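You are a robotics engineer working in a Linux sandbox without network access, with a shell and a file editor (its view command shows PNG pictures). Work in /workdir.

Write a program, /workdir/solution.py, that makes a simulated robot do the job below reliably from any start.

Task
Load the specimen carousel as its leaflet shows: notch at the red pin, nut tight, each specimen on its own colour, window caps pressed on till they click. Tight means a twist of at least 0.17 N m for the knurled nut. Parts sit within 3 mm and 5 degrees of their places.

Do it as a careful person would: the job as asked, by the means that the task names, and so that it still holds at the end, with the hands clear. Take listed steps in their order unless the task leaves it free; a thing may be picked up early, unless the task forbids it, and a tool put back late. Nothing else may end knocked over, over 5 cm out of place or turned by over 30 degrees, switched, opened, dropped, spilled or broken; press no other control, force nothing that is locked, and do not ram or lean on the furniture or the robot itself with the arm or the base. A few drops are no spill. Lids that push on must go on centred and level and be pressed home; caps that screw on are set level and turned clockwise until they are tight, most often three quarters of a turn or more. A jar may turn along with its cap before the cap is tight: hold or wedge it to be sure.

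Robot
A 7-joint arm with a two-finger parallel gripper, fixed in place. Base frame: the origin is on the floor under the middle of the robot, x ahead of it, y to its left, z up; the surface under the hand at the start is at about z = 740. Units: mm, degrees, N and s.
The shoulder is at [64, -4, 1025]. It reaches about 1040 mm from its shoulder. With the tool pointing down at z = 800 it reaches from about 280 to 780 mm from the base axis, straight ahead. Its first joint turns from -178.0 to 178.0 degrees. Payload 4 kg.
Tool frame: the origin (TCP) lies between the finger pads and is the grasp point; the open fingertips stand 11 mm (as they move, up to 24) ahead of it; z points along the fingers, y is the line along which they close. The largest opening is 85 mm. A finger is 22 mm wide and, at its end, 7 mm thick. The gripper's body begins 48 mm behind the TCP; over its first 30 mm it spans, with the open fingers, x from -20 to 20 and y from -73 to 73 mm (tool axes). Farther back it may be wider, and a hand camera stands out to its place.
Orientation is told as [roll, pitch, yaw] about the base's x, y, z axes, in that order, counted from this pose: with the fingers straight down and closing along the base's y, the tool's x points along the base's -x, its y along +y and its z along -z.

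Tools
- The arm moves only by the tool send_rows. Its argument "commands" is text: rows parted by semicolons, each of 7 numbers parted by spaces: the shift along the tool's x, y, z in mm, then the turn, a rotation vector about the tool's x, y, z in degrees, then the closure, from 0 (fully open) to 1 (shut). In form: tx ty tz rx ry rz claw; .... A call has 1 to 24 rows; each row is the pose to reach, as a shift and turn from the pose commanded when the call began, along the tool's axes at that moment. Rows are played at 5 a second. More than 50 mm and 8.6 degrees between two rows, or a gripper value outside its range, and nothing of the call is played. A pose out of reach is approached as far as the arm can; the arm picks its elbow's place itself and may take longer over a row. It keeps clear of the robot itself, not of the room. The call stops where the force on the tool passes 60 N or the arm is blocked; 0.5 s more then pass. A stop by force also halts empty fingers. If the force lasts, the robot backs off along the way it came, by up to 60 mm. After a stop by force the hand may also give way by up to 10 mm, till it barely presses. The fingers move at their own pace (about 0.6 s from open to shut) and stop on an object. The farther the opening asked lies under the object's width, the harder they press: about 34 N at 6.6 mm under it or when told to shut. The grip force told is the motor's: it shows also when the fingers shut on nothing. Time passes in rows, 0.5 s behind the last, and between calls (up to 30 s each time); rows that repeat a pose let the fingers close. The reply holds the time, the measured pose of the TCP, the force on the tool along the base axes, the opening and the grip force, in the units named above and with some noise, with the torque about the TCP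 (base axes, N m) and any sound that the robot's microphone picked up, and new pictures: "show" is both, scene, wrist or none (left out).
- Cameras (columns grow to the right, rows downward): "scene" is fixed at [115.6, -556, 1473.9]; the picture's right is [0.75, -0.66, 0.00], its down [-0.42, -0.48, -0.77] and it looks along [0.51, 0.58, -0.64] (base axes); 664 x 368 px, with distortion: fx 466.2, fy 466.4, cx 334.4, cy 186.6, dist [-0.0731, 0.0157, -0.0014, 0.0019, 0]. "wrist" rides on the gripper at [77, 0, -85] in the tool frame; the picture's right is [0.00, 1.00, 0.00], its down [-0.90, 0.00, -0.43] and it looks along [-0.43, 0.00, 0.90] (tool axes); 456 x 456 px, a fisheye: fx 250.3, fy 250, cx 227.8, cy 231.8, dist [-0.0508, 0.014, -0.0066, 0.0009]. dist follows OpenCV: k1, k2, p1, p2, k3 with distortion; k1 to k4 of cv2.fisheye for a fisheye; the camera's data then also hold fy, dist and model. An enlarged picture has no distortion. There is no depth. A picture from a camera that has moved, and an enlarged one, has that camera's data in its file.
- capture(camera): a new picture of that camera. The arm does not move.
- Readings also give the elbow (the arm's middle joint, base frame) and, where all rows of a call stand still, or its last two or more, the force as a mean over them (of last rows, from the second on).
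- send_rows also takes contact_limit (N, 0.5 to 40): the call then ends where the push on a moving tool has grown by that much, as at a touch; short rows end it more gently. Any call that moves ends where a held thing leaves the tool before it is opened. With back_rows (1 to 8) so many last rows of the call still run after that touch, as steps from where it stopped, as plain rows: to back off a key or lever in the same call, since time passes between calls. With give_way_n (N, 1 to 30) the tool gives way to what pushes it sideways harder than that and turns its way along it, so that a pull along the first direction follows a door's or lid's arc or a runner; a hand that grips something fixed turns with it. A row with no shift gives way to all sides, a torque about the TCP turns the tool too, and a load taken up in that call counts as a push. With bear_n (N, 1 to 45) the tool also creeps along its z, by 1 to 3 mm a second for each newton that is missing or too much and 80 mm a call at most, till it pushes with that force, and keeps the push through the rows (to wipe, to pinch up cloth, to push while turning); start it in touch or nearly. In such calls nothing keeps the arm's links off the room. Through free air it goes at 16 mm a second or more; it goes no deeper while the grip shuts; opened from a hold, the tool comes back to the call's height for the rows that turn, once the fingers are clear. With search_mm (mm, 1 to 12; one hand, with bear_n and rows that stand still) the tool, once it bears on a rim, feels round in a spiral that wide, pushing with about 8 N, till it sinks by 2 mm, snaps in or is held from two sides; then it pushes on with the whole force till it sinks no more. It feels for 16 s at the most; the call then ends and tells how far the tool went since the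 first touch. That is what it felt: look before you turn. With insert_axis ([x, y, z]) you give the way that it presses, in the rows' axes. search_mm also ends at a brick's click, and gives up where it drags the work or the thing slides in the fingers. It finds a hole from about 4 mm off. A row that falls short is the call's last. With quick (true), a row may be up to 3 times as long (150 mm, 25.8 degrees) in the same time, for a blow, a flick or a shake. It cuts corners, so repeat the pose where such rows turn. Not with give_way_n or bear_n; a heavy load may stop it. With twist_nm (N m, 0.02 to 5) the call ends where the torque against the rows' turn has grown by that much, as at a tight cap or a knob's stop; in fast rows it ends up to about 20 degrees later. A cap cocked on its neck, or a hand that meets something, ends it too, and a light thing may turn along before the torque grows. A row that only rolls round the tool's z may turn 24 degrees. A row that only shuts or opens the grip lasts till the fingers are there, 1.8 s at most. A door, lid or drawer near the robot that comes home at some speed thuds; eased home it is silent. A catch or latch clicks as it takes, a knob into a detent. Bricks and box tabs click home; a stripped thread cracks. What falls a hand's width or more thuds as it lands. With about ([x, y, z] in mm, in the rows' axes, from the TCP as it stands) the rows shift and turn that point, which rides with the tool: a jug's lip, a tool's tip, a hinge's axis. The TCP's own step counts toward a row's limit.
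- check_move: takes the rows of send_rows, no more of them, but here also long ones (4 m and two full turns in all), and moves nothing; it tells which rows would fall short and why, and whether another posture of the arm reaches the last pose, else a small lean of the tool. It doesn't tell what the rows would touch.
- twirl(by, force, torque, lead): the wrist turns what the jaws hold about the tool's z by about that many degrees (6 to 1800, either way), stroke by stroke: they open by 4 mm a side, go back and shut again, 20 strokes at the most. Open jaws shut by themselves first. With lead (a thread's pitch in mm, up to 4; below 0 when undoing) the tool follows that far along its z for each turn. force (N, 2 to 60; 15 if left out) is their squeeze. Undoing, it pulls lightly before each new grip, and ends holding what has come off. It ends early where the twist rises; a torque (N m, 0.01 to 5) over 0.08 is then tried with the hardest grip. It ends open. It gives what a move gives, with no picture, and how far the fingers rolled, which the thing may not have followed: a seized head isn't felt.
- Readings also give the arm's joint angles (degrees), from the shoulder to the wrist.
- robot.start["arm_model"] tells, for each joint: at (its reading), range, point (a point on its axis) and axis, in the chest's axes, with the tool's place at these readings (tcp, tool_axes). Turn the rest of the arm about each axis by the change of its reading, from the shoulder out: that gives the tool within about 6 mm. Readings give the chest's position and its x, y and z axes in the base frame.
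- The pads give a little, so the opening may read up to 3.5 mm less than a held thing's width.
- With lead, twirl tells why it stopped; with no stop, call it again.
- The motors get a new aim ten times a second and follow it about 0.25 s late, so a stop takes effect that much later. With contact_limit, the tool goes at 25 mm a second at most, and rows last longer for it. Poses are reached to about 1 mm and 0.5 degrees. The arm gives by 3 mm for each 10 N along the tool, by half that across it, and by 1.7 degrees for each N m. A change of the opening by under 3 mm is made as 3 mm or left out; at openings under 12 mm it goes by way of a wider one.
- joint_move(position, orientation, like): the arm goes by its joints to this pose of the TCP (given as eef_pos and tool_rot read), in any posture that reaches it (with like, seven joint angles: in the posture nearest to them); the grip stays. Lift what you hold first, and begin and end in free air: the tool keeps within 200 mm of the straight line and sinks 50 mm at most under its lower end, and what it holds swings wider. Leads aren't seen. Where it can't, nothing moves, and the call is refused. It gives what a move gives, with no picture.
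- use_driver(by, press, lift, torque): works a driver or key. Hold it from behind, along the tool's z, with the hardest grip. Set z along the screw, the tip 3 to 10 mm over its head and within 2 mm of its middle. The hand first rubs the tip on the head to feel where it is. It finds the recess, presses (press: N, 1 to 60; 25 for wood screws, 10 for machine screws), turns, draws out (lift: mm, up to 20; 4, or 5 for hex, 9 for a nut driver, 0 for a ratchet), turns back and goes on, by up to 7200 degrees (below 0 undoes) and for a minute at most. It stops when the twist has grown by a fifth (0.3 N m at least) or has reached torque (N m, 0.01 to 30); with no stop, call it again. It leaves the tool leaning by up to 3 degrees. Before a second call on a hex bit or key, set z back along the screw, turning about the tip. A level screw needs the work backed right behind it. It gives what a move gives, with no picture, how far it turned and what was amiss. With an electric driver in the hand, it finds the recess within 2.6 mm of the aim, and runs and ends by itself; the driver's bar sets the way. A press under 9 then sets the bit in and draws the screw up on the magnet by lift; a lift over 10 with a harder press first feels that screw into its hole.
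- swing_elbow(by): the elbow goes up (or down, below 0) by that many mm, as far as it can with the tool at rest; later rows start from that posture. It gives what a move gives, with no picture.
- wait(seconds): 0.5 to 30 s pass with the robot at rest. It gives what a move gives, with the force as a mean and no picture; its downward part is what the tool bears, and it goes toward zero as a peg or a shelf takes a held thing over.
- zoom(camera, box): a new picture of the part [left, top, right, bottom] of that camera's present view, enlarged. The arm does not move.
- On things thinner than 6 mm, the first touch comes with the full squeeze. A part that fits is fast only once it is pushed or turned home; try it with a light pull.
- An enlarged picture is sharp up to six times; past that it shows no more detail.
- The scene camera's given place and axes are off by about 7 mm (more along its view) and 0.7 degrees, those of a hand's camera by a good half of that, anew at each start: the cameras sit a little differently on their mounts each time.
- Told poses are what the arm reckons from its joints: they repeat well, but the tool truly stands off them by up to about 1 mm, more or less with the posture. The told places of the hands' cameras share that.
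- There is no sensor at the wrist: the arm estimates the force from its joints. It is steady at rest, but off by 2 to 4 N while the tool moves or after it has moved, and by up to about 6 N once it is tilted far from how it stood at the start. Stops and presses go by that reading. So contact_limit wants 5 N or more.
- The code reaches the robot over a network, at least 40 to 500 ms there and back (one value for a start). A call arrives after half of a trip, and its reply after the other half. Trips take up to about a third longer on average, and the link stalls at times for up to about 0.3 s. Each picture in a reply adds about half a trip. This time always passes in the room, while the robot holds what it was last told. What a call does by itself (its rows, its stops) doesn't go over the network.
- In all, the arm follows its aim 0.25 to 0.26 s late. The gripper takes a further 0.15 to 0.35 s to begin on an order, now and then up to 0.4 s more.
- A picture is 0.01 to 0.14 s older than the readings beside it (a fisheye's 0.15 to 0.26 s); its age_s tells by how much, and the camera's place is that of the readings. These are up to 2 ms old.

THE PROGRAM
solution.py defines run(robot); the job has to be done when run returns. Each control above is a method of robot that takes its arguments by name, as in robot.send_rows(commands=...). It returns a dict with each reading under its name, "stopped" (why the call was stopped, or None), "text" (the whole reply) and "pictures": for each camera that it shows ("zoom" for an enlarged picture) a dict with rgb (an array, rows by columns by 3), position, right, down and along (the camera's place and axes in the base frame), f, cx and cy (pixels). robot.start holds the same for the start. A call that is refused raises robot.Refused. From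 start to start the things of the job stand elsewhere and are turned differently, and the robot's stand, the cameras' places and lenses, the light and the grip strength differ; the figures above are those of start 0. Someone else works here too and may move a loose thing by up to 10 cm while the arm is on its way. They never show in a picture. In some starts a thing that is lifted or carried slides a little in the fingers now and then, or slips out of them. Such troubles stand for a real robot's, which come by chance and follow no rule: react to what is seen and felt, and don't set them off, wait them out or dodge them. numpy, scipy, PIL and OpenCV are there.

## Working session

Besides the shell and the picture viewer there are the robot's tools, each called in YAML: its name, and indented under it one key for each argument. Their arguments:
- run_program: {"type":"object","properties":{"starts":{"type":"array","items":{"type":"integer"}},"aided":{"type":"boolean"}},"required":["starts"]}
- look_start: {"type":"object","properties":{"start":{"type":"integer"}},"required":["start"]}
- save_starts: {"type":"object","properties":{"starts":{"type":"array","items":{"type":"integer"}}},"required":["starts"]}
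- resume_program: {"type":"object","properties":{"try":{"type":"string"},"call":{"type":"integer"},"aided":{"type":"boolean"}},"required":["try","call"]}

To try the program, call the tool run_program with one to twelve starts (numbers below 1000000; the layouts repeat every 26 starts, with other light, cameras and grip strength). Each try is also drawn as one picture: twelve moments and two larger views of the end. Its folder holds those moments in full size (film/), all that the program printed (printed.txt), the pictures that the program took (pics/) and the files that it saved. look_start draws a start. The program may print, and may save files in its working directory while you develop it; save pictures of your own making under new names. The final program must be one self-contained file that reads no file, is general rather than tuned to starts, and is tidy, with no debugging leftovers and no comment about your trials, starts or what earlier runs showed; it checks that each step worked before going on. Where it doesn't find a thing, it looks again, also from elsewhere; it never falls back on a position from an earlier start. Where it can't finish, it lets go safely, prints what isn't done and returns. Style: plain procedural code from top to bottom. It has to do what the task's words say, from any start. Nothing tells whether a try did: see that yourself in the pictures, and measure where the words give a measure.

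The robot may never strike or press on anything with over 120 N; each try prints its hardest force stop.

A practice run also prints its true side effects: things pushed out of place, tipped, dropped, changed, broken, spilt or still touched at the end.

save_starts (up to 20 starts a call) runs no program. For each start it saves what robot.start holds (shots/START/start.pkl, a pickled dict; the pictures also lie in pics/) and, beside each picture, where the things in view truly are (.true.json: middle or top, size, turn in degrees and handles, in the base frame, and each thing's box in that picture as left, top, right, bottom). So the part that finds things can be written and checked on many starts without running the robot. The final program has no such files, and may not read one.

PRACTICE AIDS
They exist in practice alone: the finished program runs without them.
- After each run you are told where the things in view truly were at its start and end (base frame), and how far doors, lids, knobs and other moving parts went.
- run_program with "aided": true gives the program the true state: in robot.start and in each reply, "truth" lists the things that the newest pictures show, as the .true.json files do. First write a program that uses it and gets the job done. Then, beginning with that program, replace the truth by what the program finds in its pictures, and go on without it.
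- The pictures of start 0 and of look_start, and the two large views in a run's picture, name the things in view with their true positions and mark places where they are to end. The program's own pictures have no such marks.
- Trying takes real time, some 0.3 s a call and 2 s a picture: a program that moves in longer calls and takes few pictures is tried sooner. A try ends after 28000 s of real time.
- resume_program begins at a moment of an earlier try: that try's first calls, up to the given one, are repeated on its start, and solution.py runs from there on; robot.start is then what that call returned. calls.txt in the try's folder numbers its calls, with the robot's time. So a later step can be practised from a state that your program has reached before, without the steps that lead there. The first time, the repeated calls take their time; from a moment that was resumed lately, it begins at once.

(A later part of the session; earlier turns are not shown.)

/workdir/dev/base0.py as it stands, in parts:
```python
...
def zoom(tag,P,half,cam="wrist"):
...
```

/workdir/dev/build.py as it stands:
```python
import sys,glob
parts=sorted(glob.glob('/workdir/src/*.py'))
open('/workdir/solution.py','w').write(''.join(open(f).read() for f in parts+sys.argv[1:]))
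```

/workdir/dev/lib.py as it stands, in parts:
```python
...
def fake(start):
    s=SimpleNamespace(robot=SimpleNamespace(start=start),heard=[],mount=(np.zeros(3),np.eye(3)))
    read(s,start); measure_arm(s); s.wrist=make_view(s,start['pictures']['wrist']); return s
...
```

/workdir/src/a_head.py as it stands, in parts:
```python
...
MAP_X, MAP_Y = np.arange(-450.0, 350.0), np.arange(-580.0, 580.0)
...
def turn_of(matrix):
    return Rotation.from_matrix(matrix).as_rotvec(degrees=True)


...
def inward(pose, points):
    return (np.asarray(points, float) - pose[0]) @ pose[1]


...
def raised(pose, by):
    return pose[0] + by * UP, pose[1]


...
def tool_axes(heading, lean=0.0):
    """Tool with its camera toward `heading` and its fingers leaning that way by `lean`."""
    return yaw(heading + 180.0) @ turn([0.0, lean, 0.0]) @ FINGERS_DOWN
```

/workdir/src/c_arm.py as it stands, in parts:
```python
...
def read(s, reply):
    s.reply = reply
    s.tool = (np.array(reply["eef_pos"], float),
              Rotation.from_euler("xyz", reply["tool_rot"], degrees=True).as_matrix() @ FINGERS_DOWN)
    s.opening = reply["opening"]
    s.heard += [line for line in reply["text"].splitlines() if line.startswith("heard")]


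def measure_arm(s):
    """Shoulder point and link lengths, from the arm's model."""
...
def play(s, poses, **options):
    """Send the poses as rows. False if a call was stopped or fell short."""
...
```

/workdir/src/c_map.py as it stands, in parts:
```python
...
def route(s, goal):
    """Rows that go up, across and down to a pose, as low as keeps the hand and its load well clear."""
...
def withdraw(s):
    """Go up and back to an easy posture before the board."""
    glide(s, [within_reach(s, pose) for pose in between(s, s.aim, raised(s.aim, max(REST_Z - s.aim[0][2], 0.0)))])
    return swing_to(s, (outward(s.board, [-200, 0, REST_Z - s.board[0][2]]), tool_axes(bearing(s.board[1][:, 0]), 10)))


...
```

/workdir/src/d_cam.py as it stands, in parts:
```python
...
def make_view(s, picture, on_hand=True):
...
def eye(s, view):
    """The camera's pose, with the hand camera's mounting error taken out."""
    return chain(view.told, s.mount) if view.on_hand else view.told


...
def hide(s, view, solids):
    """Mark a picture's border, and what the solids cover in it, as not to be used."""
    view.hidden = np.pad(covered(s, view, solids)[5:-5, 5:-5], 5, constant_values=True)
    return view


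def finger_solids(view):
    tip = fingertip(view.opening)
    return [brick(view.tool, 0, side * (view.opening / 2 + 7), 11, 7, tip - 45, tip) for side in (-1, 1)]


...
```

```bash
cd /workdir && sed -n '1,400p' runs/009_start5/trace.txt | awk '$1>95 && $1<400' | grep -v "inspect\|identify\|match" | cut -c1-250 | head -120
```

```text
  116.4 = None (take_stock) 14cpu
  116.4 plan 2.2 goal(final=True entry=31.0 drop=0.0 b[-1.   0.2 28. ] tilt 0.0@-140) pitch 0 inhand [ 0.   0.  20.8] j [18. 65.  0. 44.  0. 71.  2.] [-0. 51.  0. 71. -0. 58. -5.]
  116.4 carry  <plate steel 0.10 b[ 51.1 215.1   0. ] tilt 0.0@174 err[ 1.  -1.1  0.5] ttilt 0> seat(plate steel) ([ 0.   0.  35.8] lean 0) ([652.8  -1.  780. ] lean 180) goal(final=True entry=31.0 drop=0.0 b[-1.   0.2 28. ] tilt 0.0@-140)
  116.4   pick  <plate steel 0.10 b[ 51.1 215.1   0. ] tilt 0.0@174 err[ 1.  -1.1  0.5] ttilt 0> ([ 0.   0.  35.8] lean 0)
  121.3     #80 send_rows {'contact_limit': 10} p [703.9, 214.7, 798.5] F [0.7, 3.3, 1.3] open 31.7 q [16, 65, -8, 43, 7, 72, -1] 
  123.0     #81 send_rows {'contact_limit': 8} p [704.7, 213.2, 787.9] F [0.3, 1.1, 1.2] open 31.7 q [16, 66, -7, 44, 7, 71, -2] 
  127.3   = True (pick) 
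  127.3   put  ([652.8  -1.  780. ] lean 180) goal(final=True entry=31.0 drop=0.0 b[-1.   0.2 28. ] tilt 0.0@-140)
  130.5     measure_hold 
  130.5     = v85 (measure_hold) 
  130.5     hold shift [0.26, 1.06, -0.25] turn [ 0.  -0.1 -0.4] share 0.80  err[-0.1 -0.9 -0.2] ttilt 1
  130.5     insert  ([652.8  -1.  780. ] lean 180) goal(final=True entry=31.0 drop=0.0 b[-1.   0.2 28. ] tilt 0.0@-140)
  131.8       #87 send_rows {'contact_limit': 7} p [652.7, 0.0, 815.8] F [-2.1, 1.7, 0.0] open 21.6 q [-2, 51, -3, 71, 2, 58, -7] 
  137.2       #88 send_rows {'contact_limit': 7} p [652.7, 0.0, 815.7] F [-2.2, 1.5, 3.3] open 21.6 q [-1, 51, -3, 71, 2, 58, -7] 
  138.7     = True (insert) 
  138.7   = True (put) 
  141.2   confirm  <plate steel 0.10 b[-1.   0.2 28. ] tilt 0.0@-140 err[ 0.8 -1.   0.5] ttilt 0> seat(plate steel)
  147.4     carousel shift [0.35, 0.07, -0.54] yaw 0.03 at [ 0.3  0.1 27.5] share 6693 0.96
  147.4     looks_home  seat(plate steel) [v93 v95 v97] -> True  
  147.4     read_seats  [v93 v95 v97] -> [seat(nut brass) seat(mount red) seat(mount black) seat(mount green) seat(cap brass) seat(cap brass) seat(cap brass) seat(stub purple) seat(stub orange) seat(stub white) seat(stub brown) seat(stub yellow) seat
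  147.4   = True (confirm) 
  147.4 = None (carry) 
  147.4 plan 1.3 goal(final=True entry=3.0 drop=0.0 b[-0.7  0.3 55.5] tilt 0.0@-165) pitch 0 inhand [ 0.   0.  16.7] j [ 4. 73.  0. 29.  0. 79.  1.] [-0. 49.  0. 70. -0. 61.  0.]
  147.4 carry  <nut brass 0.15 b[114.6  49.2   0. ] tilt 0.0@176 err[ 0.5 -1.1  0. ] ttilt 0> seat(nut brass) ([ 0.   0.  27.7] lean 0) ([653.2  -0.9 807.5] lean 180) goal(final=True entry=3.0 drop=0.0 b[-0.7  0.3 55.5] tilt 0.0@-165)
  147.4   pick  <nut brass 0.15 b[114.6  49.2   0. ] tilt 0.0@176 err[ 0.5 -1.1  0. ] ttilt 0> ([ 0.   0.  27.7] lean 0)
  150.2     #100 send_rows {'contact_limit': 10} p [768.7, 47.7, 792.0] F [0.5, 1.3, 0.8] open 33.5 q [2, 72, -6, 27, 5, 81, 0] 
  151.9     #101 send_rows {'contact_limit': 8} p [768.4, 47.9, 779.9] F [0.3, 1.3, 1.8] open 33.5 q [3, 73, -6, 28, 6, 79, -1] 
  156.1   = True (pick) 
  156.1   put  ([653.2  -0.9 807.5] lean 180) goal(final=True entry=3.0 drop=0.0 b[-0.7  0.3 55.5] tilt 0.0@-165)
  159.1     measure_hold 
  159.1     = v105 (measure_hold) 
  159.1     hold shift [-0.96, 0.99, 0.98] turn [ 0.   0.2 -0. ] share 0.95  err[-0.4 -1.1 -1.1] ttilt 2
  159.1     carousel shift [-0.12, -0.2, 0.25] yaw -0.06 at [ 0.2 -0.1 27.7] share 982 0.96
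  159.1     insert  ([653.   -1.1 807.7] lean 180) goal(final=True entry=3.0 drop=0.0 b[-0.7  0.3 55.5] tilt 0.0@-165)
  160.4       #107 send_rows {'contact_limit': 7} p [653.0, 0.1, 834.7] F [-1.1, 2.3, 1.6] open 24.5 q [-3, 50, -6, 70, 5, 61, -3] 
  163.1     = True (insert) 
  163.1   = True (put) 
  163.1   tighten 
  163.1     #109 twirl {'by': 1800, 'force': 15, 'torque': 0.25, 'lead': 1.0} p [652.8, -0.4, 831.4] F [-0.1, 0.9, 1.0] open 36.7 q [19, 54, 40, 71, -35, 68, -158] fingers rolled: 900.0 | strokes: 6
  225.9     #110 twirl {'by': 1800, 'force': 15, 'torque': 0.25, 'lead': 1.0} p [653.4, 0.2, 830.0] F [-0.1, 1.0, -0.3] open 36.0 q [19, 54, 41, 72, -36, 67, -157] fingers rolled: 900.0 | strokes: 6
  297.8     #111 twirl {'by': 1800, 'force': 15, 'torque': 0.25, 'lead': 1.0} p [652.6, 0.3, 828.9] F [-0.7, 1.3, 0.7] open 36.0 q [1, 50, 3, 70, -3, 60, -18] fingers rolled: 373.0 | strokes: 5 | stopped: the twist at the wrist rose to the torque ask
  347.8     #112 twirl {'by': 1800, 'force': 15, 'torque': 0.25, 'lead': 1.0} p [652.3, 0.5, 828.7] F [-1.0, 1.2, 0.1] open 36.0 q [2, 50, 4, 70, -4, 60, -20] fingers rolled: 2.0 | strokes: 2 | stopped: the twist at the wrist rose to the torque asked
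  359.2   = True (tighten) 
  361.9   confirm  <nut brass 0.15 b[-0.7  0.3 55.5] tilt 0.0@-165 err[ 1.2 -0.9  6.5] ttilt 0> seat(nut brass)
  363.4       #116 joint_move  p [453.6, -0.9, 1039.9] F [0.8, 0.1, 1.0] open 28.8 q [-1, 6, -1, 103, 0, 62, 0] 
  366.6     swing_to  ([ 453.8   -1.1 1040. ] lean 10) -> True  
  373.0     carousel shift [0.56, 0.42, 0.36] yaw 0.02 at [ 0.8  0.3 28.1] share 6843 0.96
  373.0     looks_home  seat(nut brass) [v118 v120 v122] -> True  
  373.0   = True (confirm) 
  373.0 = None (carry) 
  373.0 plan 2.8 goal(final=True entry=5.5 drop=0.0 b[19.8 35.1 33.1] tilt 0.0@-169) pitch 0 inhand [ 0.   0.  23.6] j [26. 51.  0. 77. -0. 52. -1.] [ 3. 53.  0. 65. -0. 62. 27.]
  373.0 carry  <mount red 0.21 b[-76.  255.2  -0. ] tilt 0.0@22 err[ 0.9 -0.9 -0. ] ttilt 0> seat(mount red) ([ 0.   0.  32.6] lean 0) ([673.6  34.  785.1] lean 180) goal(final=True entry=5.5 drop=0.0 b[19.8 35.1 33.1] tilt 0.0@-169)
  373.0   pick  <mount red 0.21 b[-76.  255.2  -0. ] tilt 0.0@22 err[ 0.9 -0.9 -0. ] ttilt 0> ([ 0.   0.  32.6] lean 0)
  376.8     #125 send_rows {'contact_limit': 10} p [578.2, 254.6, 796.5] F [-1.0, -0.2, -0.5] open 34.9 q [24, 51, -4, 76, 4, 54, -3] 
  378.5     #126 send_rows {'contact_limit': 8} p [577.8, 254.3, 784.7] F [-0.6, 0.5, 0.9] open 34.9 q [24, 52, -4, 76, 4, 52, -4] 
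  382.7   = True (pick) 
  382.7   put  ([673.6  34.  785.1] lean 180) goal(final=True entry=5.5 drop=0.0 b[19.8 35.1 33.1] tilt 0.0@-169)
  386.2     measure_hold 
  386.2     = v130 (measure_hold) 
  386.2     hold shift [-0.47, 0.69, 0.72] turn [ 0.  -0.4  0. ] share 0.98  err[ 0.4 -1.  -1.1] ttilt 0
  386.2     carousel shift [-0.17, -0.21, 0.19] yaw -0.12 at [ 0.6  0.1 28.3] share 1009 0.89
  386.2     insert  ([673.5  33.7 785.3] lean 180) goal(final=True entry=5.5 drop=0.0 b[19.8 35.1 33.1] tilt 0.0@-169)
  387.5       #132 send_rows {'contact_limit': 7} p [673.7, 34.9, 822.6] F [-2.3, 0.7, 1.3] open 24.8 q [0, 53, -6, 65, 5, 62, 24] stopped in row 8: touch
  389.7       #133 send_rows {'bear_n': 14, 'search_mm': 4, 'insert_axis': [-0.0105, 0.0, 0.9999]} p [671.3, 33.8, 817.6] F [0.4, 1.5, 2.8] open 24.8 q [0, 52, -6, 68, 5, 58, 24] the tool went since the first touch: [-2.3, -0.8, -4.8] | stopped in ro
```

View /workdir/runs/009_start5/film.png

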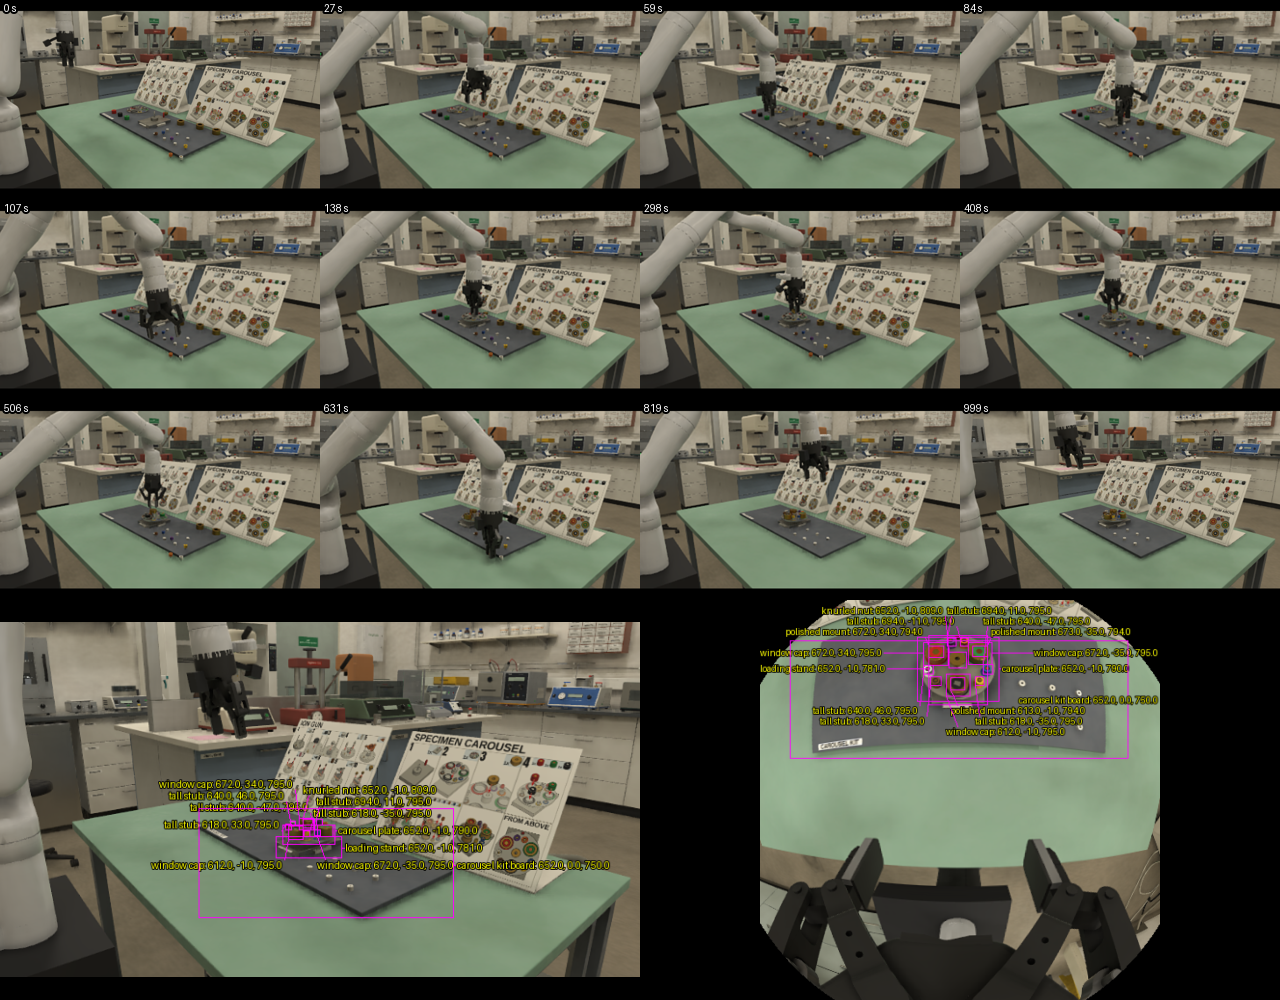

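```bash
cd /workdir && awk '$1>385 && $1<620' runs/009_start5/trace.txt | grep -v "inspect\|identify\|carry\|pick\|put\|plan\|measure_hold\|contact_limit': 10\|contact_limit': 8" | cut -c1-330 | sed 's/goal(.*//'
```

```text
  386.2     hold shift [-0.47, 0.69, 0.72] turn [ 0.  -0.4  0. ] share 0.98  err[ 0.4 -1.  -1.1] ttilt 0
  386.2     carousel shift [-0.17, -0.21, 0.19] yaw -0.12 at [ 0.6  0.1 28.3] share 1009 0.89
  386.2     insert  ([673.5  33.7 785.3] lean 180) 
  387.5       #132 send_rows {'contact_limit': 7} p [673.7, 34.9, 822.6] F [-2.3, 0.7, 1.3] open 24.8 q [0, 53, -6, 65, 5, 62, 24] stopped in row 8: touch
  389.7       #133 send_rows {'bear_n': 14, 'search_mm': 4, 'insert_axis': [-0.0105, 0.0, 0.9999]} p [671.3, 33.8, 817.6] F [0.4, 1.5, 2.8] open 24.8 q [0, 52, -6, 68, 5, 58, 24] the tool went since the first touch: [-2.3, -0.8, -4.8] | stopped in row 8: it sank and bears again, or is held from two sides; the commanded pose is n
  401.1     = False (insert) 
  404.3     hold shift [-0.13, 0.02, 0.07] turn [ 0.  -1.8  0.1] share 0.98  err[ 0.5 -0.9 -1.5] ttilt 1
  404.3     carousel shift [-1.07, -0.28, -1.0] yaw 0.10 at [-0.4 -0.2 27.3] share 1012 0.89
  404.3     insert  ([672.4  33.5 784.3] lean 180) 
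  405.6       #139 send_rows {'contact_limit': 7} p [671.5, 33.5, 817.7] F [-0.4, 0.9, 5.0] open 24.8 q [-1, 52, -6, 68, 5, 58, 24] 
  408.5     = True (insert) 
  411.0   confirm  <mount red 0.21 b[19.8 35.1 33.1] tilt 0.0@-169 err[ 1.6 -0.   0.1] ttilt 0> seat(mount red)
  412.8     carousel shift [0.2, -0.07, 0.59] yaw -0.01 at [-0.2 -0.3 27.9] share 1322 0.95
  412.8       match 93 0.98 b[19.8 34.6 34. ] tilt 0.9@-177 [v144]
  412.8     looks_home  seat(mount red) [v144] -> True  
  412.8   = True (confirm) 
  416.4     match 124 0.98 b[-75.8 125.4   0. ] tilt 0.0@115 [v146]
  425.4     hold shift [-0.46, 0.35, 0.66] turn [ 0.  -0.2  0. ] share 0.97  err[ 0.6 -0.3 -0.9] ttilt 0
  425.4     carousel shift [-0.25, 0.38, -0.14] yaw 0.25 at [-0.5  0.1 27.7] share 848 0.94
  425.4     insert  ([672.5 -35.4 784.7] lean 180) 
  426.7       #154 send_rows {'contact_limit': 7} p [672.9, -35.1, 818.2] F [-0.8, 0.8, 1.6] open 24.8 q [-2, 53, 3, 66, -3, 61, 0] 
  429.6     = True (insert) 
  432.1   confirm  <mount green 0.20 b[ 18.8 -34.7  32.9] tilt 0.0@-166 err[ 0.6 -0.9 -0.1] ttilt 0> seat(mount green)
  433.8     carousel shift [0.12, -0.51, -0.06] yaw -0.03 at [-0.4 -0.4 27.7] share 1210 0.92
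  433.8       match 93 0.97 b[ 19.9 -35.2  33.4] tilt 0.8@167 [v159]
  433.8     looks_home  seat(mount green) [v159] -> True  
  433.8   = True (confirm) 
  438.2     match 116 0.92 b[-75.4 189.8  -0. ] tilt 0.0@155 [v161]
  447.0     hold shift [-0.88, 0.75, 0.85] turn [-0.   4.4  0.1] share 0.96  err[-0.5 -0.9 -1.6] ttilt 1
  447.0     carousel shift [-0.08, 0.34, 0.21] yaw -0.03 at [-0.5 -0.1 27.9] share 637 0.94
  447.0     insert  ([612.4  -1.2 784.9] lean 180) 
  448.3       #169 send_rows {'contact_limit': 7} p [615.4, -0.5, 818.3] F [-1.3, 1.0, 3.7] open 24.8 q [0, 49, 2, 75, -1, 61, 2] 
  451.2     = True (insert) 
  453.7   confirm  <mount black 0.09 b[-41.4  -0.4  32.7] tilt 0.0@-165 err[ 0.4 -0.5 -0.3] ttilt 0> seat(mount black)
  455.6     carousel shift [-0.03, -0.04, -0.16] yaw 0.01 at [-0.5 -0.1 27.7] share 850 0.94
  455.6       match 85 0.91 b[-39.8  -0.5  32.9] tilt 5.1@166 [v174]
  455.6     looks_home  seat(mount black) [v174] -> False  
  455.6   = False (confirm) 
  455.6   find_again  <mount black 0.09 b[-41.5  -0.1  32.7] tilt 0.0@-168 err[ 0.3 -0.2 -0.3] ttilt 0> [612.4  -1.5 793.7]
  459.1   = None (find_again) 
  459.1 confirm  <mount black 0.11 b[-40.8  -0.2  32.6] tilt 3.8@-132 err[ 0.6 -0.8 -0.4] ttilt 0> seat(mount black)
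  461.0   carousel shift [0.19, -0.39, 0.28] yaw 0.02 at [-0.3 -0.5 28. ] share 875 0.92
  461.0     match 84 0.87 b[-39.9  -0.5  33.7] tilt 1.1@-179 [v180]
  461.0   looks_home  seat(mount black) [v180] -> True  
  461.0 = True (confirm) 
  463.8     match 287 0.94 b[ 78.2 -97.2   0.4] tilt 0.0@-5 [v182]
  473.9     hold shift [-0.14, 0.55, 0.93] turn [-0.  -1.7 -0.4] share 0.93  err[ 0.2 -0.3 -0.2] ttilt 1
  473.9     carousel shift [-0.22, 0.55, -0.29] yaw -0.03 at [-0.5  0.1 27.7] share 638 0.96
  473.9     insert  ([672.2  33.8 784.7] lean 180) 
  475.2       #190 send_rows {'contact_limit': 7} p [672.9, 34.8, 818.4] F [-1.5, 0.8, 1.0] open 34.6 q [12, 54, 18, 66, -14, 62, -70] stopped in row 16: touch
  479.3       #191 send_rows {'bear_n': 14, 'search_mm': 4, 'insert_axis': [-0.0279, -0.0, 0.9996]} p [672.2, 35.7, 817.9] F [0.2, -2.3, 11.0] open 34.6 q [13, 53, 19, 67, -15, 61, -73] the tool went since the first touch: [-0.8, 1.2, -0.2]
  497.2     = True (insert) 
  500.1   confirm  <cap brass 0.22 b[18.6 34.4 33. ] tilt 0.0@-168 err[ 0.4 -1.8 -1. ] ttilt 0> seat(cap brass)
  500.1     press  ([672.2  33.8 784.7] lean 180)
  505.6       #196 send_rows {'contact_limit': 6} p [672.2, 32.7, 830.7] F [-0.6, -1.1, 2.1] open 22.3 q [-4, 53, -14, 64, 12, 64, 50] stopped in row 8: touch
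  507.9       #197 send_rows {'bear_n': 35} p [674.4, 32.5, 829.5] F [-10.1, -1.3, 37.1] open 22.0 q [-4, 54, -14, 64, 13, 63, 50] heard: snap
  510.4       #198 send_rows {} p [672.1, 33.3, 848.3] F [-0.3, 0.5, 0.1] open 22.0 q [-4, 52, -14, 63, 12, 66, 50] stopped in row 5: the held thing left the tool; the commanded pose is now the measured one
  511.7       glide failed #198 ([674.4  32.5 884.5] lean 1) ([672.1  33.3 848.3] lean 0) [-3.7, 52.2, -14.5, 63.2, 12.3, 66.0, 49.9] stopped in row 5: the held thing left the tool; the commanded pose is now the measured one
  511.7     = True (press) 
  513.5     carousel shift [0.97, -0.04, 0.23] yaw 0.36 at [ 0.5  0.  27.9] share 1603 0.94
  513.5       match 270 0.94 b[19.6 35.7 34.3] tilt 0.6@73 [v200]
  513.5     looks_home  seat(cap brass) [v200] -> False  
  513.5   = False (confirm) 
  513.5   find_again  <cap brass 0.22 b[19.1 35.1 32.9] tilt 0.0@-169 err[ 0.9 -1.1 -0.1] ttilt 0> [672.4  33.2 795. ]
  518.7   = None (find_again) 
  518.7 confirm  <cap brass 0.20 b[18.8 35.1 32.7] tilt 0.9@-35 err[ 0.8 -1.2 -0.3] ttilt 0> seat(cap brass)
  518.7   press  ([672.9  33.9 784.9] lean 180)
  518.7   = True (press) 
  520.8   carousel shift [-0.21, -0.05, -0.28] yaw -0.07 at [ 0.2 -0.  27.6] share 1244 0.94
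  520.8     match 280 0.98 b[19.7 35.1 33.9] tilt 0.5@6 [v206]
  520.8   looks_home  seat(cap brass) [v206] -> True  
  520.8 = True (confirm) 
  525.0     match 300 0.93 b[ 113.3 -272.8    0.5] tilt 0.0@46 [v208]
  535.5     hold shift [-0.77, 0.98, 0.54] turn [-0.  -0.2  0.4] share 0.95  err[ 0.5 -0.5 -1. ] ttilt 0
  535.5     carousel shift [-0.06, 0.45, 0.11] yaw 0.14 at [ 0.2  0.4 27.8] share 753 0.96
  535.5     insert  ([613.   -1.  784.8] lean 180) 
  536.8       #216 send_rows {'contact_limit': 7} p [610.9, -0.2, 819.8] F [-0.4, 1.6, 6.5] open 34.6 q [-1, 40, -1, 94, 1, 35, 0] 
  541.3       #218 send_rows {'bear_n': 14, 'search_mm': 4, 'insert_axis': [-0.1805, -0.0034, 0.9836]} p [609.5, -1.1, 819.6] F [1.1, 2.5, 2.5] open 34.6 q [-2, 40, -2, 97, 1, 32, 1] the tool went since the first touch: [-1.4, -0.9, 0.0] | stopped in row 8: it sank and bears again, or is held from two sides; the commanded pose i
  550.9     = True (insert) 
  553.8   confirm  <cap brass 0.15 b[-40.8  -0.2  32.6] tilt 0.0@-169 err[ 1.1 -0.3 -1.4] ttilt 0> seat(cap brass)
  553.8     press  ([613.   -1.  784.8] lean 180)
  555.2       #223 send_rows {'contact_limit': 6} p [613.6, -1.5, 830.7] F [-1.1, 0.5, 2.5] open 22.3 q [-1, 45, -1, 80, 1, 55, 0] stopped in row 8: touch
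  557.5       #224 send_rows {'bear_n': 35} p [613.6, -1.5, 829.3] F [-12.0, 0.8, 35.0] open 21.2 q [-1, 45, -1, 81, 1, 54, 0] heard: snap
  560.1       #225 send_rows {} p [613.4, -1.4, 848.5] F [-0.7, -0.1, 0.3] open 22.0 q [-1, 44, -1, 80, 1, 57, 0] stopped in row 4: the held thing left the tool; the commanded pose is now the measured one
  561.2       glide failed #225 ([613.6  -1.5 884.3] lean 1) ([613.4  -1.4 848.5] lean 0) [-0.9, 43.5, -1.0, 79.6, 0.8, 56.7, 0.2] stopped in row 4: the held thing left the tool; the commanded pose is now the measured one
  561.2     = True (press) 
  563.1     carousel shift [-0.11, -0.4, -0.21] yaw 0.13 at [ 0.1  0.  27.5] share 849 0.94
  563.1       match 270 0.96 b[-40.4  -0.3  33.2] tilt 0.4@-9 [v227]
  563.1     looks_home  seat(cap brass) [v227] -> True  
  563.1   = True (confirm) 
  567.1     match 298 0.93 b[ 107.1 -189.1    0.3] tilt 0.0@-24 [v229]
  578.2     hold shift [-1.19, 0.42, 0.15] turn [ 0.  -0.2 -0.7] share 0.94  err[ 1.  -0.7 -0.7] ttilt 1
  578.2     carousel shift [0.45, -0.15, 0.34] yaw 0.01 at [ 0.5 -0.1 27.9] share 654 0.96
  578.2     insert  ([673.8 -35.5 784.9] lean 180) 
  579.5       #237 send_rows {'contact_limit': 7} p [673.1, -38.2, 819.6] F [-2.8, 1.6, 3.9] open 33.8 q [-19, 55, -21, 67, 8, 60, 77] 
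  584.0       #239 send_rows {'bear_n': 14, 'search_mm': 4, 'insert_axis': [-0.1736, 0.0034, 0.9848]} p [671.5, -39.3, 817.5] F [2.1, 2.1, -0.5] open 34.6 q [-21, 54, -23, 70, 8, 56, 78] the tool went since the first touch: [-1.6, -0.9, -2.0] | heard: snap | stopped in row 8: it sank and bears again, or is held from two sides; t
  593.7     = True (insert) 
  596.8   confirm  <cap brass 0.25 b[ 19.5 -34.2  32.5] tilt 0.0@-169 err[ 1.3 -0.3 -0.5] ttilt 0> seat(cap brass)
  596.8     press  ([673.8 -35.5 784.9] lean 180)
  596.8     = True (press) 
  598.4     carousel shift [-0.27, -0.31, 0.36] yaw -0.47 at [ 0.3 -0.4 28.2] share 898 0.94
  598.4       match 269 0.95 b[ 19.5 -34.5  33.7] tilt 0.6@97 [v244]
  598.4     looks_home  seat(cap brass) [v244] -> True  
  598.4   = True (confirm) 
  603.7     match 90 0.99 b[ -79.2 -203.9   -0. ] tilt 0.0@-142 [v246]
  613.0     hold shift [-0.84, 0.77, 0.45] turn [ 0.  -0.4 -0. ] share 0.93  err[-0.4 -0.4 -0.3] ttilt 1
  613.0     carousel shift [-0.79, 0.4, -1.04] yaw -0.01 at [-0.5 -0.  27.2] share 801 0.89
  613.0     insert  ([693.8  10.3 785.2] lean 180) 
  614.3       #254 send_rows {'contact_limit': 7} p [694.6, 10.4, 821.2] F [-1.9, 1.4, 2.5] open 12.2 q [6, 56, 12, 60, -11, 65, -34] 
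  617.4     = True (insert) 
```

```bash
cd /workdir && F='grep -v "inspect\|carry\|plan\|measure_hold\|contact_limit.: 10\|contact_limit.: 8"'; awk '$1>660 && $1<1010' runs/009_start1/trace.txt | eval $F | cut -c1-300 | sed 's/goal(.*//' | grep -v "confirm\|looks_home" | head -130
```

```text
  666.2     match 90 0.99 b[ -75.1 -318.5  -12. ] tilt 0.0@59 [v267]
  672.8   = True (pick) 
  672.8   put  ([694.   37.9 786.1] lean 180) 
  672.8     #272 send_rows {} p [663.7, -41.0, 852.6] F [-0.5, -0.1, 1.5] open 0.0 q [-9, 50, -11, 65, 9, 65, 41] stopped in row 20: the held thing left the tool; the commanded pose is now the measured one
  677.5     glide failed #272 ([694.   42.7 838.5] lean 0) ([663.7 -41.  852.6] lean 0) [-9.1, 50.4, -10.8, 65.3, 9.1, 65.0, 40.8] stopped in row 20: the held thing left the tool; the commanded pose is now the measured one
  677.5   = False (put) 
  677.5   set_aside 
  680.7   = [660.2 -44.1 755. ] (set_aside) 
  680.7   find_again  <stub orange 0.21 b[ -75.7 -319.1  -12. ] tilt 0.0@68 err[-53.9  27.8  -0. ] ttilt 0> [660.2 -44.1 755. ]
  686.1       identify  [stub] [660.2 -44.1 755. ] [v276 v278] -> <stub orange 0.14 b[ -4.  -85.4   6.3] tilt 90.0@-88 err[-0.4  8.3  0.3] ttilt 90>  
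  695.5       identify  [stub] [649.6 -45.7 758.3] [v276 v278 v280 v282] -> <stub orange 0.14 b[  -3.  -111.5    6.3] tilt 90.0@92 err[0.  0.2 0.3] ttilt 90>  
  695.5   = None (find_again) 
  695.5   pick  <stub white 0.13 b[-181.8 -147.   -12. ] tilt 0.0@-169 err[ 0.4  0.1 -0. ] ttilt 0> ([ 0.   0.  34.7] lean 0)
  701.5     match 91 0.99 b[-182.1 -146.7  -11.9] tilt 0.0@-171 [v284]
  708.3   = True (pick) 
  708.3   put  ([640.5  95.8 786.1] lean 180) 
  711.9     hold shift [-0.09, -0.09, -0.41] turn [-0.   0.4  0. ] share 0.94  err[-0.4  0.2  0.5] ttilt 1
  711.9     carousel shift [-0.42, 0.57, 0.16] yaw 0.15 at [-0.2  0.1 28.2] share 589 0.91
  711.9     insert  ([639.9  96.4 786.2] lean 180) 
  713.6       #292 send_rows {'contact_limit': 7} p [640.0, 96.5, 821.0] F [-1.9, -0.5, 2.7] open 12.3 q [9, 50, -1, 71, 1, 59, -5] stopped in row 9: touch
  716.5     = True (insert) 
  716.5   = True (put) 
  721.5     carousel shift [-0.21, -0.19, -0.45] yaw -0.20 at [-0.4 -0.1 27.8] share 903 0.95
  721.5       match 88 0.97 b[-13.8  47.6  33.9] tilt 0.5@39 [v296]
  721.5   pick  <stub brown 0.19 b[-14.6 -72.1   0. ] tilt 0.0@111 err[-0.3 -0.3 -0. ] ttilt 0> ([-0.  -5.  34.7] lean 0)
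  726.6     match 90 0.98 b[-14.1 -71.1   0. ] tilt 0.0@109 [v298]
  733.4   = True (pick) 
  733.4   put  ([618.3  84.  785.8] lean 180) 
  738.8     hold shift [-0.14, 0.05, 0.75] turn [ 0. -1.  0.] share 0.93  err[-0.8  0.  -1.1] ttilt 0
  738.8     carousel shift [0.11, -0.13, 0.09] yaw 0.12 at [-0.3 -0.2 27.9] share 629 0.93
  738.8     insert  ([618.3  83.8 785.9] lean 180) 
  740.5       #306 send_rows {'contact_limit': 7} p [621.7, 86.1, 821.0] F [-4.0, 0.4, 5.3] open 12.9 q [4, 48, -8, 78, 7, 54, 21] 
  744.0     = True (insert) 
  744.0   = True (put) 
  748.7     carousel shift [-0.27, 0.13, -0.37] yaw 0.04 at [-0.5 -0.1 27.5] share 960 0.96
  748.7       match 90 0.99 b[-35.6  34.8  33.7] tilt 0.9@40 [v311]
  748.7   pick  <stub yellow 0.17 b[ -21.9 -346.5  -12. ] tilt 0.0@83 err[-0.1  0.2 -0. ] ttilt 0> ([ 0.   0.  34.7] lean 0)
  753.8     match 90 0.99 b[ -22.  -346.2  -12. ] tilt 0.0@75 [v313]
  760.6   = True (pick) 
  760.6   put  ([617.6  16.  785.5] lean 180) 
  764.4     hold shift [0.06, -0.46, 0.5] turn [-0.  -0.1 -0. ] share 0.96  err[-0.4  1.  -0.4] ttilt 1
  764.4     carousel shift [0.1, 0.86, -0.91] yaw -0.13 at [-0.5  0.8 26.6] share 689 0.87
  764.4     insert  ([617.6  16.9 784.6] lean 180) 
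  766.1       #321 send_rows {'contact_limit': 7} p [618.0, 16.3, 821.7] F [-3.5, -0.8, 6.7] open 12.9 q [10, 47, 15, 80, -13, 55, -53] 
  769.6       #323 send_rows {'bear_n': 14, 'search_mm': 4, 'insert_axis': [-0.0017, -0.0052, 1.0]} p [616.8, 16.0, 821.6] F [-0.7, 0.4, 0.9] open 12.9 q [9, 45, 14, 83, -14, 52, -51] the tool went since the first touch: [-1.4, -0.6, 0.0] | stopped in row 8: it sank and bears again, or is held from 
  779.4     = False (insert) 
  782.9     hold shift [-0.58, -0.07, 0.12] turn [ 0.  -0.7 -0. ] share 0.95  err[ 0.   1.7 -0.1] ttilt 1
  782.9     carousel shift [0.17, 0.05, 0.32] yaw 0.00 at [-0.3  0.8 26.9] share 679 0.86
  782.9     insert  ([617.8  17.  784.9] lean 180) 
  784.6       #329 send_rows {'contact_limit': 7} p [617.4, 16.6, 821.9] F [-2.2, -0.3, 3.1] open 12.9 q [11, 46, 15, 81, -12, 54, -53] stopped in row 9: touch
  787.5     = True (insert) 
  787.5   = True (put) 
  792.2     carousel shift [-0.06, -0.44, 0.09] yaw 0.05 at [-0.3  0.4 27. ] share 1090 0.96
  792.2       match 91 0.99 b[-35.8 -32.   33.6] tilt 0.7@-50 [v333]
  792.2   pick  <stub blue 0.13 b[79.5 92.   0. ] tilt 0.0@135 err[ 0.1 -0.5  0. ] ttilt 0> ([ 0.   0.  34.7] lean 0)
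  797.3     match 90 0.99 b[78.8 92.2  0. ] tilt 0.0@129 [v335]
  804.0   = True (pick) 
  804.0   put  ([639.2   3.9 785. ] lean 180) 
  807.3     hold shift [-0.29, -0.22, 0.69] turn [-0.  -0.9 -0. ] share 0.93  err[-0.9  0.  -0.9] ttilt 1
  807.3     carousel shift [-0.29, -0.26, 0.55] yaw 0.08 at [-0.6  0.1 27.5] share 550 0.93
  807.3     insert  ([639.    3.7 785.5] lean 180) 
  808.9       #343 send_rows {'contact_limit': 7} p [640.1, 4.0, 827.7] F [-2.1, -0.6, 1.2] open 12.3 q [1, 48, 1, 75, -1, 56, 0] stopped in row 7: touch
  811.0       #344 send_rows {'bear_n': 14, 'search_mm': 4, 'insert_axis': [-0.014, -0.0, 0.9999]} p [639.7, 3.4, 821.0] F [-2.8, 0.3, 1.1] open 12.3 q [1, 48, 1, 76, -1, 55, 0] the tool went since the first touch: [-0.6, -0.4, -6.9] | stopped in row 8: it sank and bears again, or is held from two s
  814.8     = False (insert) 
  818.3     hold shift [-0.13, 0.02, 0.56] turn [ 0.  -0.7 -0. ] share 0.93  err[-1.1  0.8 -1. ] ttilt 0
  818.3     carousel shift [0.19, -0.07, -0.44] yaw 0.07 at [-0.4  0.  27.1] share 565 0.94
  818.3     insert  ([639.2   3.6 785.1] lean 180) 
  820.0       #350 send_rows {'contact_limit': 7} p [639.2, 3.3, 821.0] F [-3.9, 2.5, 4.6] open 12.3 q [1, 48, 1, 76, -1, 54, 0] 
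  823.4     = True (insert) 
  823.4   = True (put) 
  828.4     carousel shift [0.14, -0.14, 0.82] yaw -0.02 at [-0.3 -0.1 27.9] share 935 0.95
  828.4       match 90 0.99 b[-14.3 -45.4  33.8] tilt 0.9@12 [v355]
  828.4   pick  <stub orange 0.14 b[  -3.  -111.5    6.3] tilt 90.0@92 err[0.  0.2 0.3] ttilt 90> ([ -0.  -21.   17.8] lean 90)
  858.9     match 75 0.91 b[  -2.8 -110.6    6.3] tilt 90.0@92 [v357]
  864.2     #361 send_rows {} p [649.9, -43.7, 809.4] F [-1.3, -0.3, -0.1] open 0.0 q [6, 52, 22, 73, -20, 59, -70] stopped in row 4: the held thing left the tool; the commanded pose is now the measured one
  865.6     glide failed #361 ([649.8 -44.2 809.3] lean 0) ([649.9 -43.7 809.4] lean 0) [6.4, 51.9, 21.6, 72.7, -20.1, 58.9, -69.7] stopped in row 4: the held thing left the tool; the commanded pose is now the measured one
  865.6   = False (pick) 
  865.6   set_aside 
  868.6   = [650.3 -52.5 755. ] (set_aside) 
  868.6   find_again  <stub orange 0.14 b[  -3.  -111.5    6.3] tilt 90.0@92 err[ 1.  -0.8  0.3] ttilt 90> [650.3 -52.5 755. ]
  877.2       identify  [stub] [650.3 -52.5 755. ] [v365 v367] -> <stub orange 0.12 b[  -3.8 -110.4    6.3] tilt 90.0@92 err[0.1 0.3 0.3] ttilt 90>  
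  887.3       identify  [stub] [649.1 -52.7 758.3] [v365 v367 v369 v371] -> <stub orange 0.13 b[  -3.8 -110.4    6.3] tilt 90.0@92 err[0.2 0.3 0.3] ttilt 90>  
  887.3   = None (find_again) 
  887.3   pick  <stub orange 0.13 b[  -3.8 -110.4    6.3] tilt 90.0@92 err[0.2 0.3 0.3] ttilt 90> ([ -0.  -21.   17.8] lean 90)
  918.5     match 73 0.88 b[  -3.6 -109.8    6.3] tilt 90.0@92 [v373]
  925.3   = True (pick) 
  925.3   put  ([682.2 252.1 758.4] lean 90) 
  930.5     hold shift [-0.1, -0.05, 0.36] turn [0.  0.3 0.4] share 0.79  err[-0.9  0.3 -0.3] ttilt 90
  930.5     insert  ([682.2 252.1 758.4] lean 90) 
  932.2       #381 send_rows {'contact_limit': 7} p [666.4, 245.2, 779.8] F [-1.5, -1.9, 4.1] open 12.3 q [21, 62, -2, 53, 2, 65, -1] 
  934.6     = True (insert) 
  934.6   = True (put) 
  937.6   find_again  <stub orange 0.13 b[ 28.3 203.4   6.3] tilt 90.0@-158 err[-0.1 -0.3  0.4] ttilt 90> [673.9 248.7 758.4]
  942.2       identify  [stub] [673.9 248.7 758.4] [v386 v388] -> <stub orange 0.15 b[ 27.9 203.4   6.3] tilt 90.0@-157 err[-0.5 -0.4  0.3] ttilt 90>  
  950.8       identify  [stub] [673.5 248.6 758.3] [v386 v388 v390 v392] -> <stub orange 0.15 b[ 28.4 204.    6.3] tilt 90.0@-157 err[0.1 0.2 0.3] ttilt 90>  
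  950.8   = None (find_again) 
  950.8   pick  <stub orange 0.15 b[ 28.4 204.    6.3] tilt 90.0@-157 err[0.1 0.2 0.3] ttilt 90> ([15.1  8.7 28. ] lean 30)
  983.0     match 86 0.93 b[ 28.1 203.4   6.3] tilt 90.0@-157 [v394]
  989.8   = True (pick) 
  989.8   put  ([ 563.1 -126.1  753. ] lean 180) 
  995.1     hold shift [-0.22, -0.29, 0.56] turn [-0.  -0.2  0.9] share 0.96  err[-0.3  0.6  0.8] ttilt 0
  995.1     insert  ([ 563.1 -126.1  753. ] lean 180) 
  996.8       #402 send_rows {'contact_limit': 7} p [580.5, -120.5, 789.3] F [-1.6, -1.3, 1.6] open 12.3 q [-10, 68, -10, 47, 19, 94, 17] stopped in row 6: touch
  998.8       #403 send_rows {'bear_n': 14, 'search_mm': 4, 'insert_axis': [0.4955, 0.0045, 0.8686]} p [580.4, -120.4, 781.6] F [-3.2, -2.2, 1.3] open 12.3 q [-10, 70, -10, 45, 19, 96, 17] the tool went since the first touch: [-0.6, 0.3, -7.7] | stopped in row 8: it sank and bears again, or is held 
 1002.7     = False (insert) 
 1006.2     hold shift [-0.34, 0.09, 0.34] turn [-0.  -0.1  0.5] share 0.97  err[ 0.   0.4 -0.2] ttilt 0
 1006.2     insert  ([ 563.1 -126.1  753. ] lean 180) 
 1007.8       #409 send_rows {'contact_limit': 7} p [580.2, -120.6, 782.0] F [-4.7, 0.8, 1.1] open 12.3 q [-10, 68, -10, 47, 19, 94, 17] stopped in row 9: touch
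```

```bash
cd /workdir && cat >> dev/lib.py <<'E'

def load(run):
    d=pickle.load(open(f'/workdir/runs/{run}/log.pkl','rb'))
    s=fake(pickle.load(open(f'/workdir/shots/0/start.pkl','rb')))
    s.views={}
    for k,x in d.items():
        if k!='views': setattr(s,k,x)
    for v in d['views']:
        v.rgb=cv2.imdecode(v.rgb,1); hide(s,v,finger_solids(v)); s.views[v.n]=v
    return s
E
cat > dev/t_lag.py <<'E'
exec(open('/workdir/dev/lib.py').read())
for run in sys.argv[1:]:
    s=load(run)
    E=np.array([inward(v.tool,v.told[0]) for v in s.views.values()])
    print(run,'mount',s.mount[0],turn_of(s.mount[1]),'median',np.median(E,0),'std',E.std(0),'max',np.abs(E-np.median(E,0)).max(0))
    H=np.array([inward(v.tool,v.told[0]) for v in s.views.values() if hasattr(v,'held')]); print((H-np.median(E,0)).T)
E
python dev/t_lag.py 009_start5 009_start1 009_start11 009_start10; cat runs/009_start5/pics/130_zoom.json
```

```text
009_start5 mount [ 5.45  0.71 -1.14] [ 0.27 -0.46 -0.1 ] median [ 76.6    0.44 -84.3 ] std [0.28 0.21 0.18] max [0.82 0.85 0.77]
[[ 0.12 -0.16 -0.17 -0.19  0.05  0.14  0.61 -0.02 -0.32  0.34 -0.41 -0.03 -0.06  0.67 -0.12]
 [ 0.35  0.26 -0.11 -0.23 -0.39  0.14  0.01  0.13 -0.58  0.04 -0.29 -0.17 -0.45  0.16 -0.04]
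 [-0.27  0.14 -0.13  0.03 -0.4  -0.1   0.13 -0.08  0.05 -0.13  0.    0.    0.03  0.03  0.04]]
009_start1 mount [ -2.71   0.97 -10.97] [ 0.18 -0.09  0.5 ] median [ 76.59  -0.22 -82.85] std [0.26 0.31 0.2 ] max [1.28 1.04 0.49]
[[ 0.06  0.03  0.3   0.15  0.32  0.15 -0.92 -0.05 -0.03 -0.32  0.22  0.24 -0.19 -0.3  -0.09  0.12  0.28  0.3  -0.01  0.35]
 [ 0.2  -0.37  0.08 -0.15 -0.17  0.07 -0.56  0.47 -0.22  1.04 -0.06  0.22 -0.44 -0.28 -0.28 -0.16  0.2   0.03  0.38  0.25]
 [ 0.08  0.18  0.15  0.31 -0.18 -0.15  0.25 -0.09 -0.42 -0.08 -0.22 -0.09  0.01 -0.25 -0.05  0.14 -0.28 -0.46 -0.1   0.18]]
009_start11 mount [ 1.95 -1.07 12.45] [-0.01  0.22  0.28] median [ 77.17   0.46 -84.28] std [0.34 0.28 0.24] max [1.57 0.89 0.69]
[[ 0.27  0.07 -0.01  0.18  0.26  0.05  0.62 -0.6  -0.54  0.35 -0.92 -0.05 -0.45  0.13  0.06]
 [ 0.14 -0.08  0.1  -0.17  0.12  0.27 -0.89  0.43  0.24 -0.58  0.03  0.04  0.1  -0.58 -0.12]
 [ 0.02 -0.08 -0.45 -0.19  0.11 -0.29 -0.09 -0.22  0.05 -0.68 -0.12 -0.22  0.12 -0.02  0.42]]
009_start10 mount [-1.33  1.28  3.16] [0.43 0.2  0.26] median [ 77.41  -0.34 -84.16] std [0.32 0.42 0.2 ] max [1.14 1.1  0.71]
[[-0.46  0.08  0.13  0.3  -0.15 -0.22  0.25 -0.18 -0.18  0.17 -0.33 -0.02 -0.03  0.18  0.37 -0.56 -0.91]
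 [-0.34 -0.03 -0.1   0.07 -0.15  0.02 -0.    1.04 -0.24  0.83 -0.2  -0.07  0.97  0.01  0.83 -0.35 -0.28]
 [-0.24 -0.07 -0.23 -0.07 -0.03 -0.14 -0.2  -0.1   0.5  -0.17 -0.3  -0.07 -0.28 -0.2  -0.    0.03 -0.16]]cat: runs/009_start5/pics/130_zoom.json: No such file or directory
```

```bash
cd /workdir && ls runs/009_start5/pics | head -5; ls runs/009_start5/pics | wc -l; du -sh runs; cat > dev/e6.py <<'E'
def run(robot):
    s = SimpleNamespace(robot=robot, heard=[], claw=0.0, held=None, parts=[], fastened={},mount=(np.zeros(3),np.eye(3)))
    read(s, robot.start); s.aim=s.tool; s.wrist=make_view(s, robot.start["pictures"]["wrist"]); measure_arm(s)
    s.board=s.stand=(np.array([652,0,752.]),np.eye(3)); s.leaflets=np.full(len(MAP_Y),170.)
    withdraw(s); np.set_printoptions(precision=1,suppress=True,linewidth=200)
    f=open('out.txt','w')
    for k,(p,h) in enumerate([((600,200,830),0),((672,34,850),30),((560,-250,820),-60),((612,0,850),0),((740,-120,830),60),((694,10,850),-30)]):
        goal=(np.array(p,float),tool_axes(h)); a=s.aim
        play(s,route(s,goal)); t0=s.reply['t']; rows=[np.r_[0,s.tool[0]-goal[0],turn_of(s.tool[1]@goal[1].T)]]
        for i in range(8):
            read(s,robot.wait(seconds=0.5)); rows.append(np.r_[s.reply['t']-t0,s.tool[0]-goal[0],turn_of(s.tool[1]@goal[1].T)])
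        print(np.array(rows).T,file=f)
        rows=[]
        for z in (-4,-8,-10,-12,-14,-16):
            play(s,[raised(goal,z+1),raised(goal,z)],contact_limit=7); rows.append(np.r_[z,s.tool[0]-raised(goal,z)[0],turn_of(s.tool[1]@goal[1].T)])
        print('down\n',np.array(rows).T[:4],file=f)
    r=robot.zoom(camera='wrist',box=[100,100,200,200]); print(r.keys(),r['text'],{k:v for k,v in r['pictures']['zoom'].items() if k!='rgb'},file=f)
    f.close()
E
python dev/build.py dev/e6.py
```

```text
000_scene.json
000_scene.png
000_wrist.json
000_wrist.png
005_zoom.json
362
746M	runs
```

run_program:
  starts: [5]
  aided: true

```text
start 5: the program ran to its end; ended at 112 s after 93 calls; force stops 0; side effects: none; picture: runs/010_start5/film.png
truly, at the start (base frame, mm): carousel plate middle [704.0, 215.0, 762.0], turned -65.0 degrees; polished mount middle [577.0, 190.0, 761.0], turned -90.0 degrees; polished mount middle [577.0, 125.0, 761.0], turned -90.0 degrees; polished mount middle [577.0, 255.0, 761.0], turned -90.0 degrees; tall stub middle [565.0, -286.0, 761.0], turned 134.0 degrees; tall stub middle [589.0, -137.0, 761.0], turned -3.0 degrees; tall stub middle [497.0, -281.0, 749.0], turned -155.0 degrees; tall stub middle [574.0, -204.0, 761.0], turned -145.0 degrees; tall stub middle [509.0, -319.0, 749.0], turned -89.0 degrees; tall stub middle [557.0, -129.0, 761.0], turned 61.0 degrees; knurled nut middle [768.0, 49.0, 760.0], turned -64.0 degrees; window cap middle [731.0, -97.0, 762.0], turned 129.0 degrees; window cap middle [760.0, -189.0, 762.0], turned -94.0 degrees; window cap middle [766.0, -273.0, 762.0], turned 87.0 degrees
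truly, at the end (base frame, mm): carousel plate middle [704.0, 215.0, 762.0], turned -65.0 degrees; polished mount middle [577.0, 190.0, 761.0], turned -90.0 degrees; polished mount middle [577.0, 125.0, 761.0], turned -90.0 degrees; polished mount middle [577.0, 255.0, 761.0], turned -90.0 degrees; tall stub middle [565.0, -286.0, 761.0], turned 134.0 degrees; tall stub middle [589.0, -137.0, 761.0], turned -3.0 degrees; tall stub middle [497.0, -281.0, 749.0], turned -155.0 degrees; tall stub middle [574.0, -204.0, 761.0], turned -145.0 degrees; tall stub middle [509.0, -319.0, 749.0], turned -89.0 degrees; tall stub middle [557.0, -129.0, 761.0], turned 61.0 degrees; knurled nut middle [768.0, 49.0, 760.0], turned -64.0 degrees; window cap middle [731.0, -97.0, 762.0], turned 129.0 degrees; window cap middle [760.0, -189.0, 762.0], turned -94.0 degrees; window cap middle [766.0, -273.0, 762.0], turned 87.0 degrees; loading stand middle [652.0, 0.0, 781.0], turned -90.0 degrees; carousel kit board middle [652.0, 0.0, 750.0], turned -90.0 degrees
```

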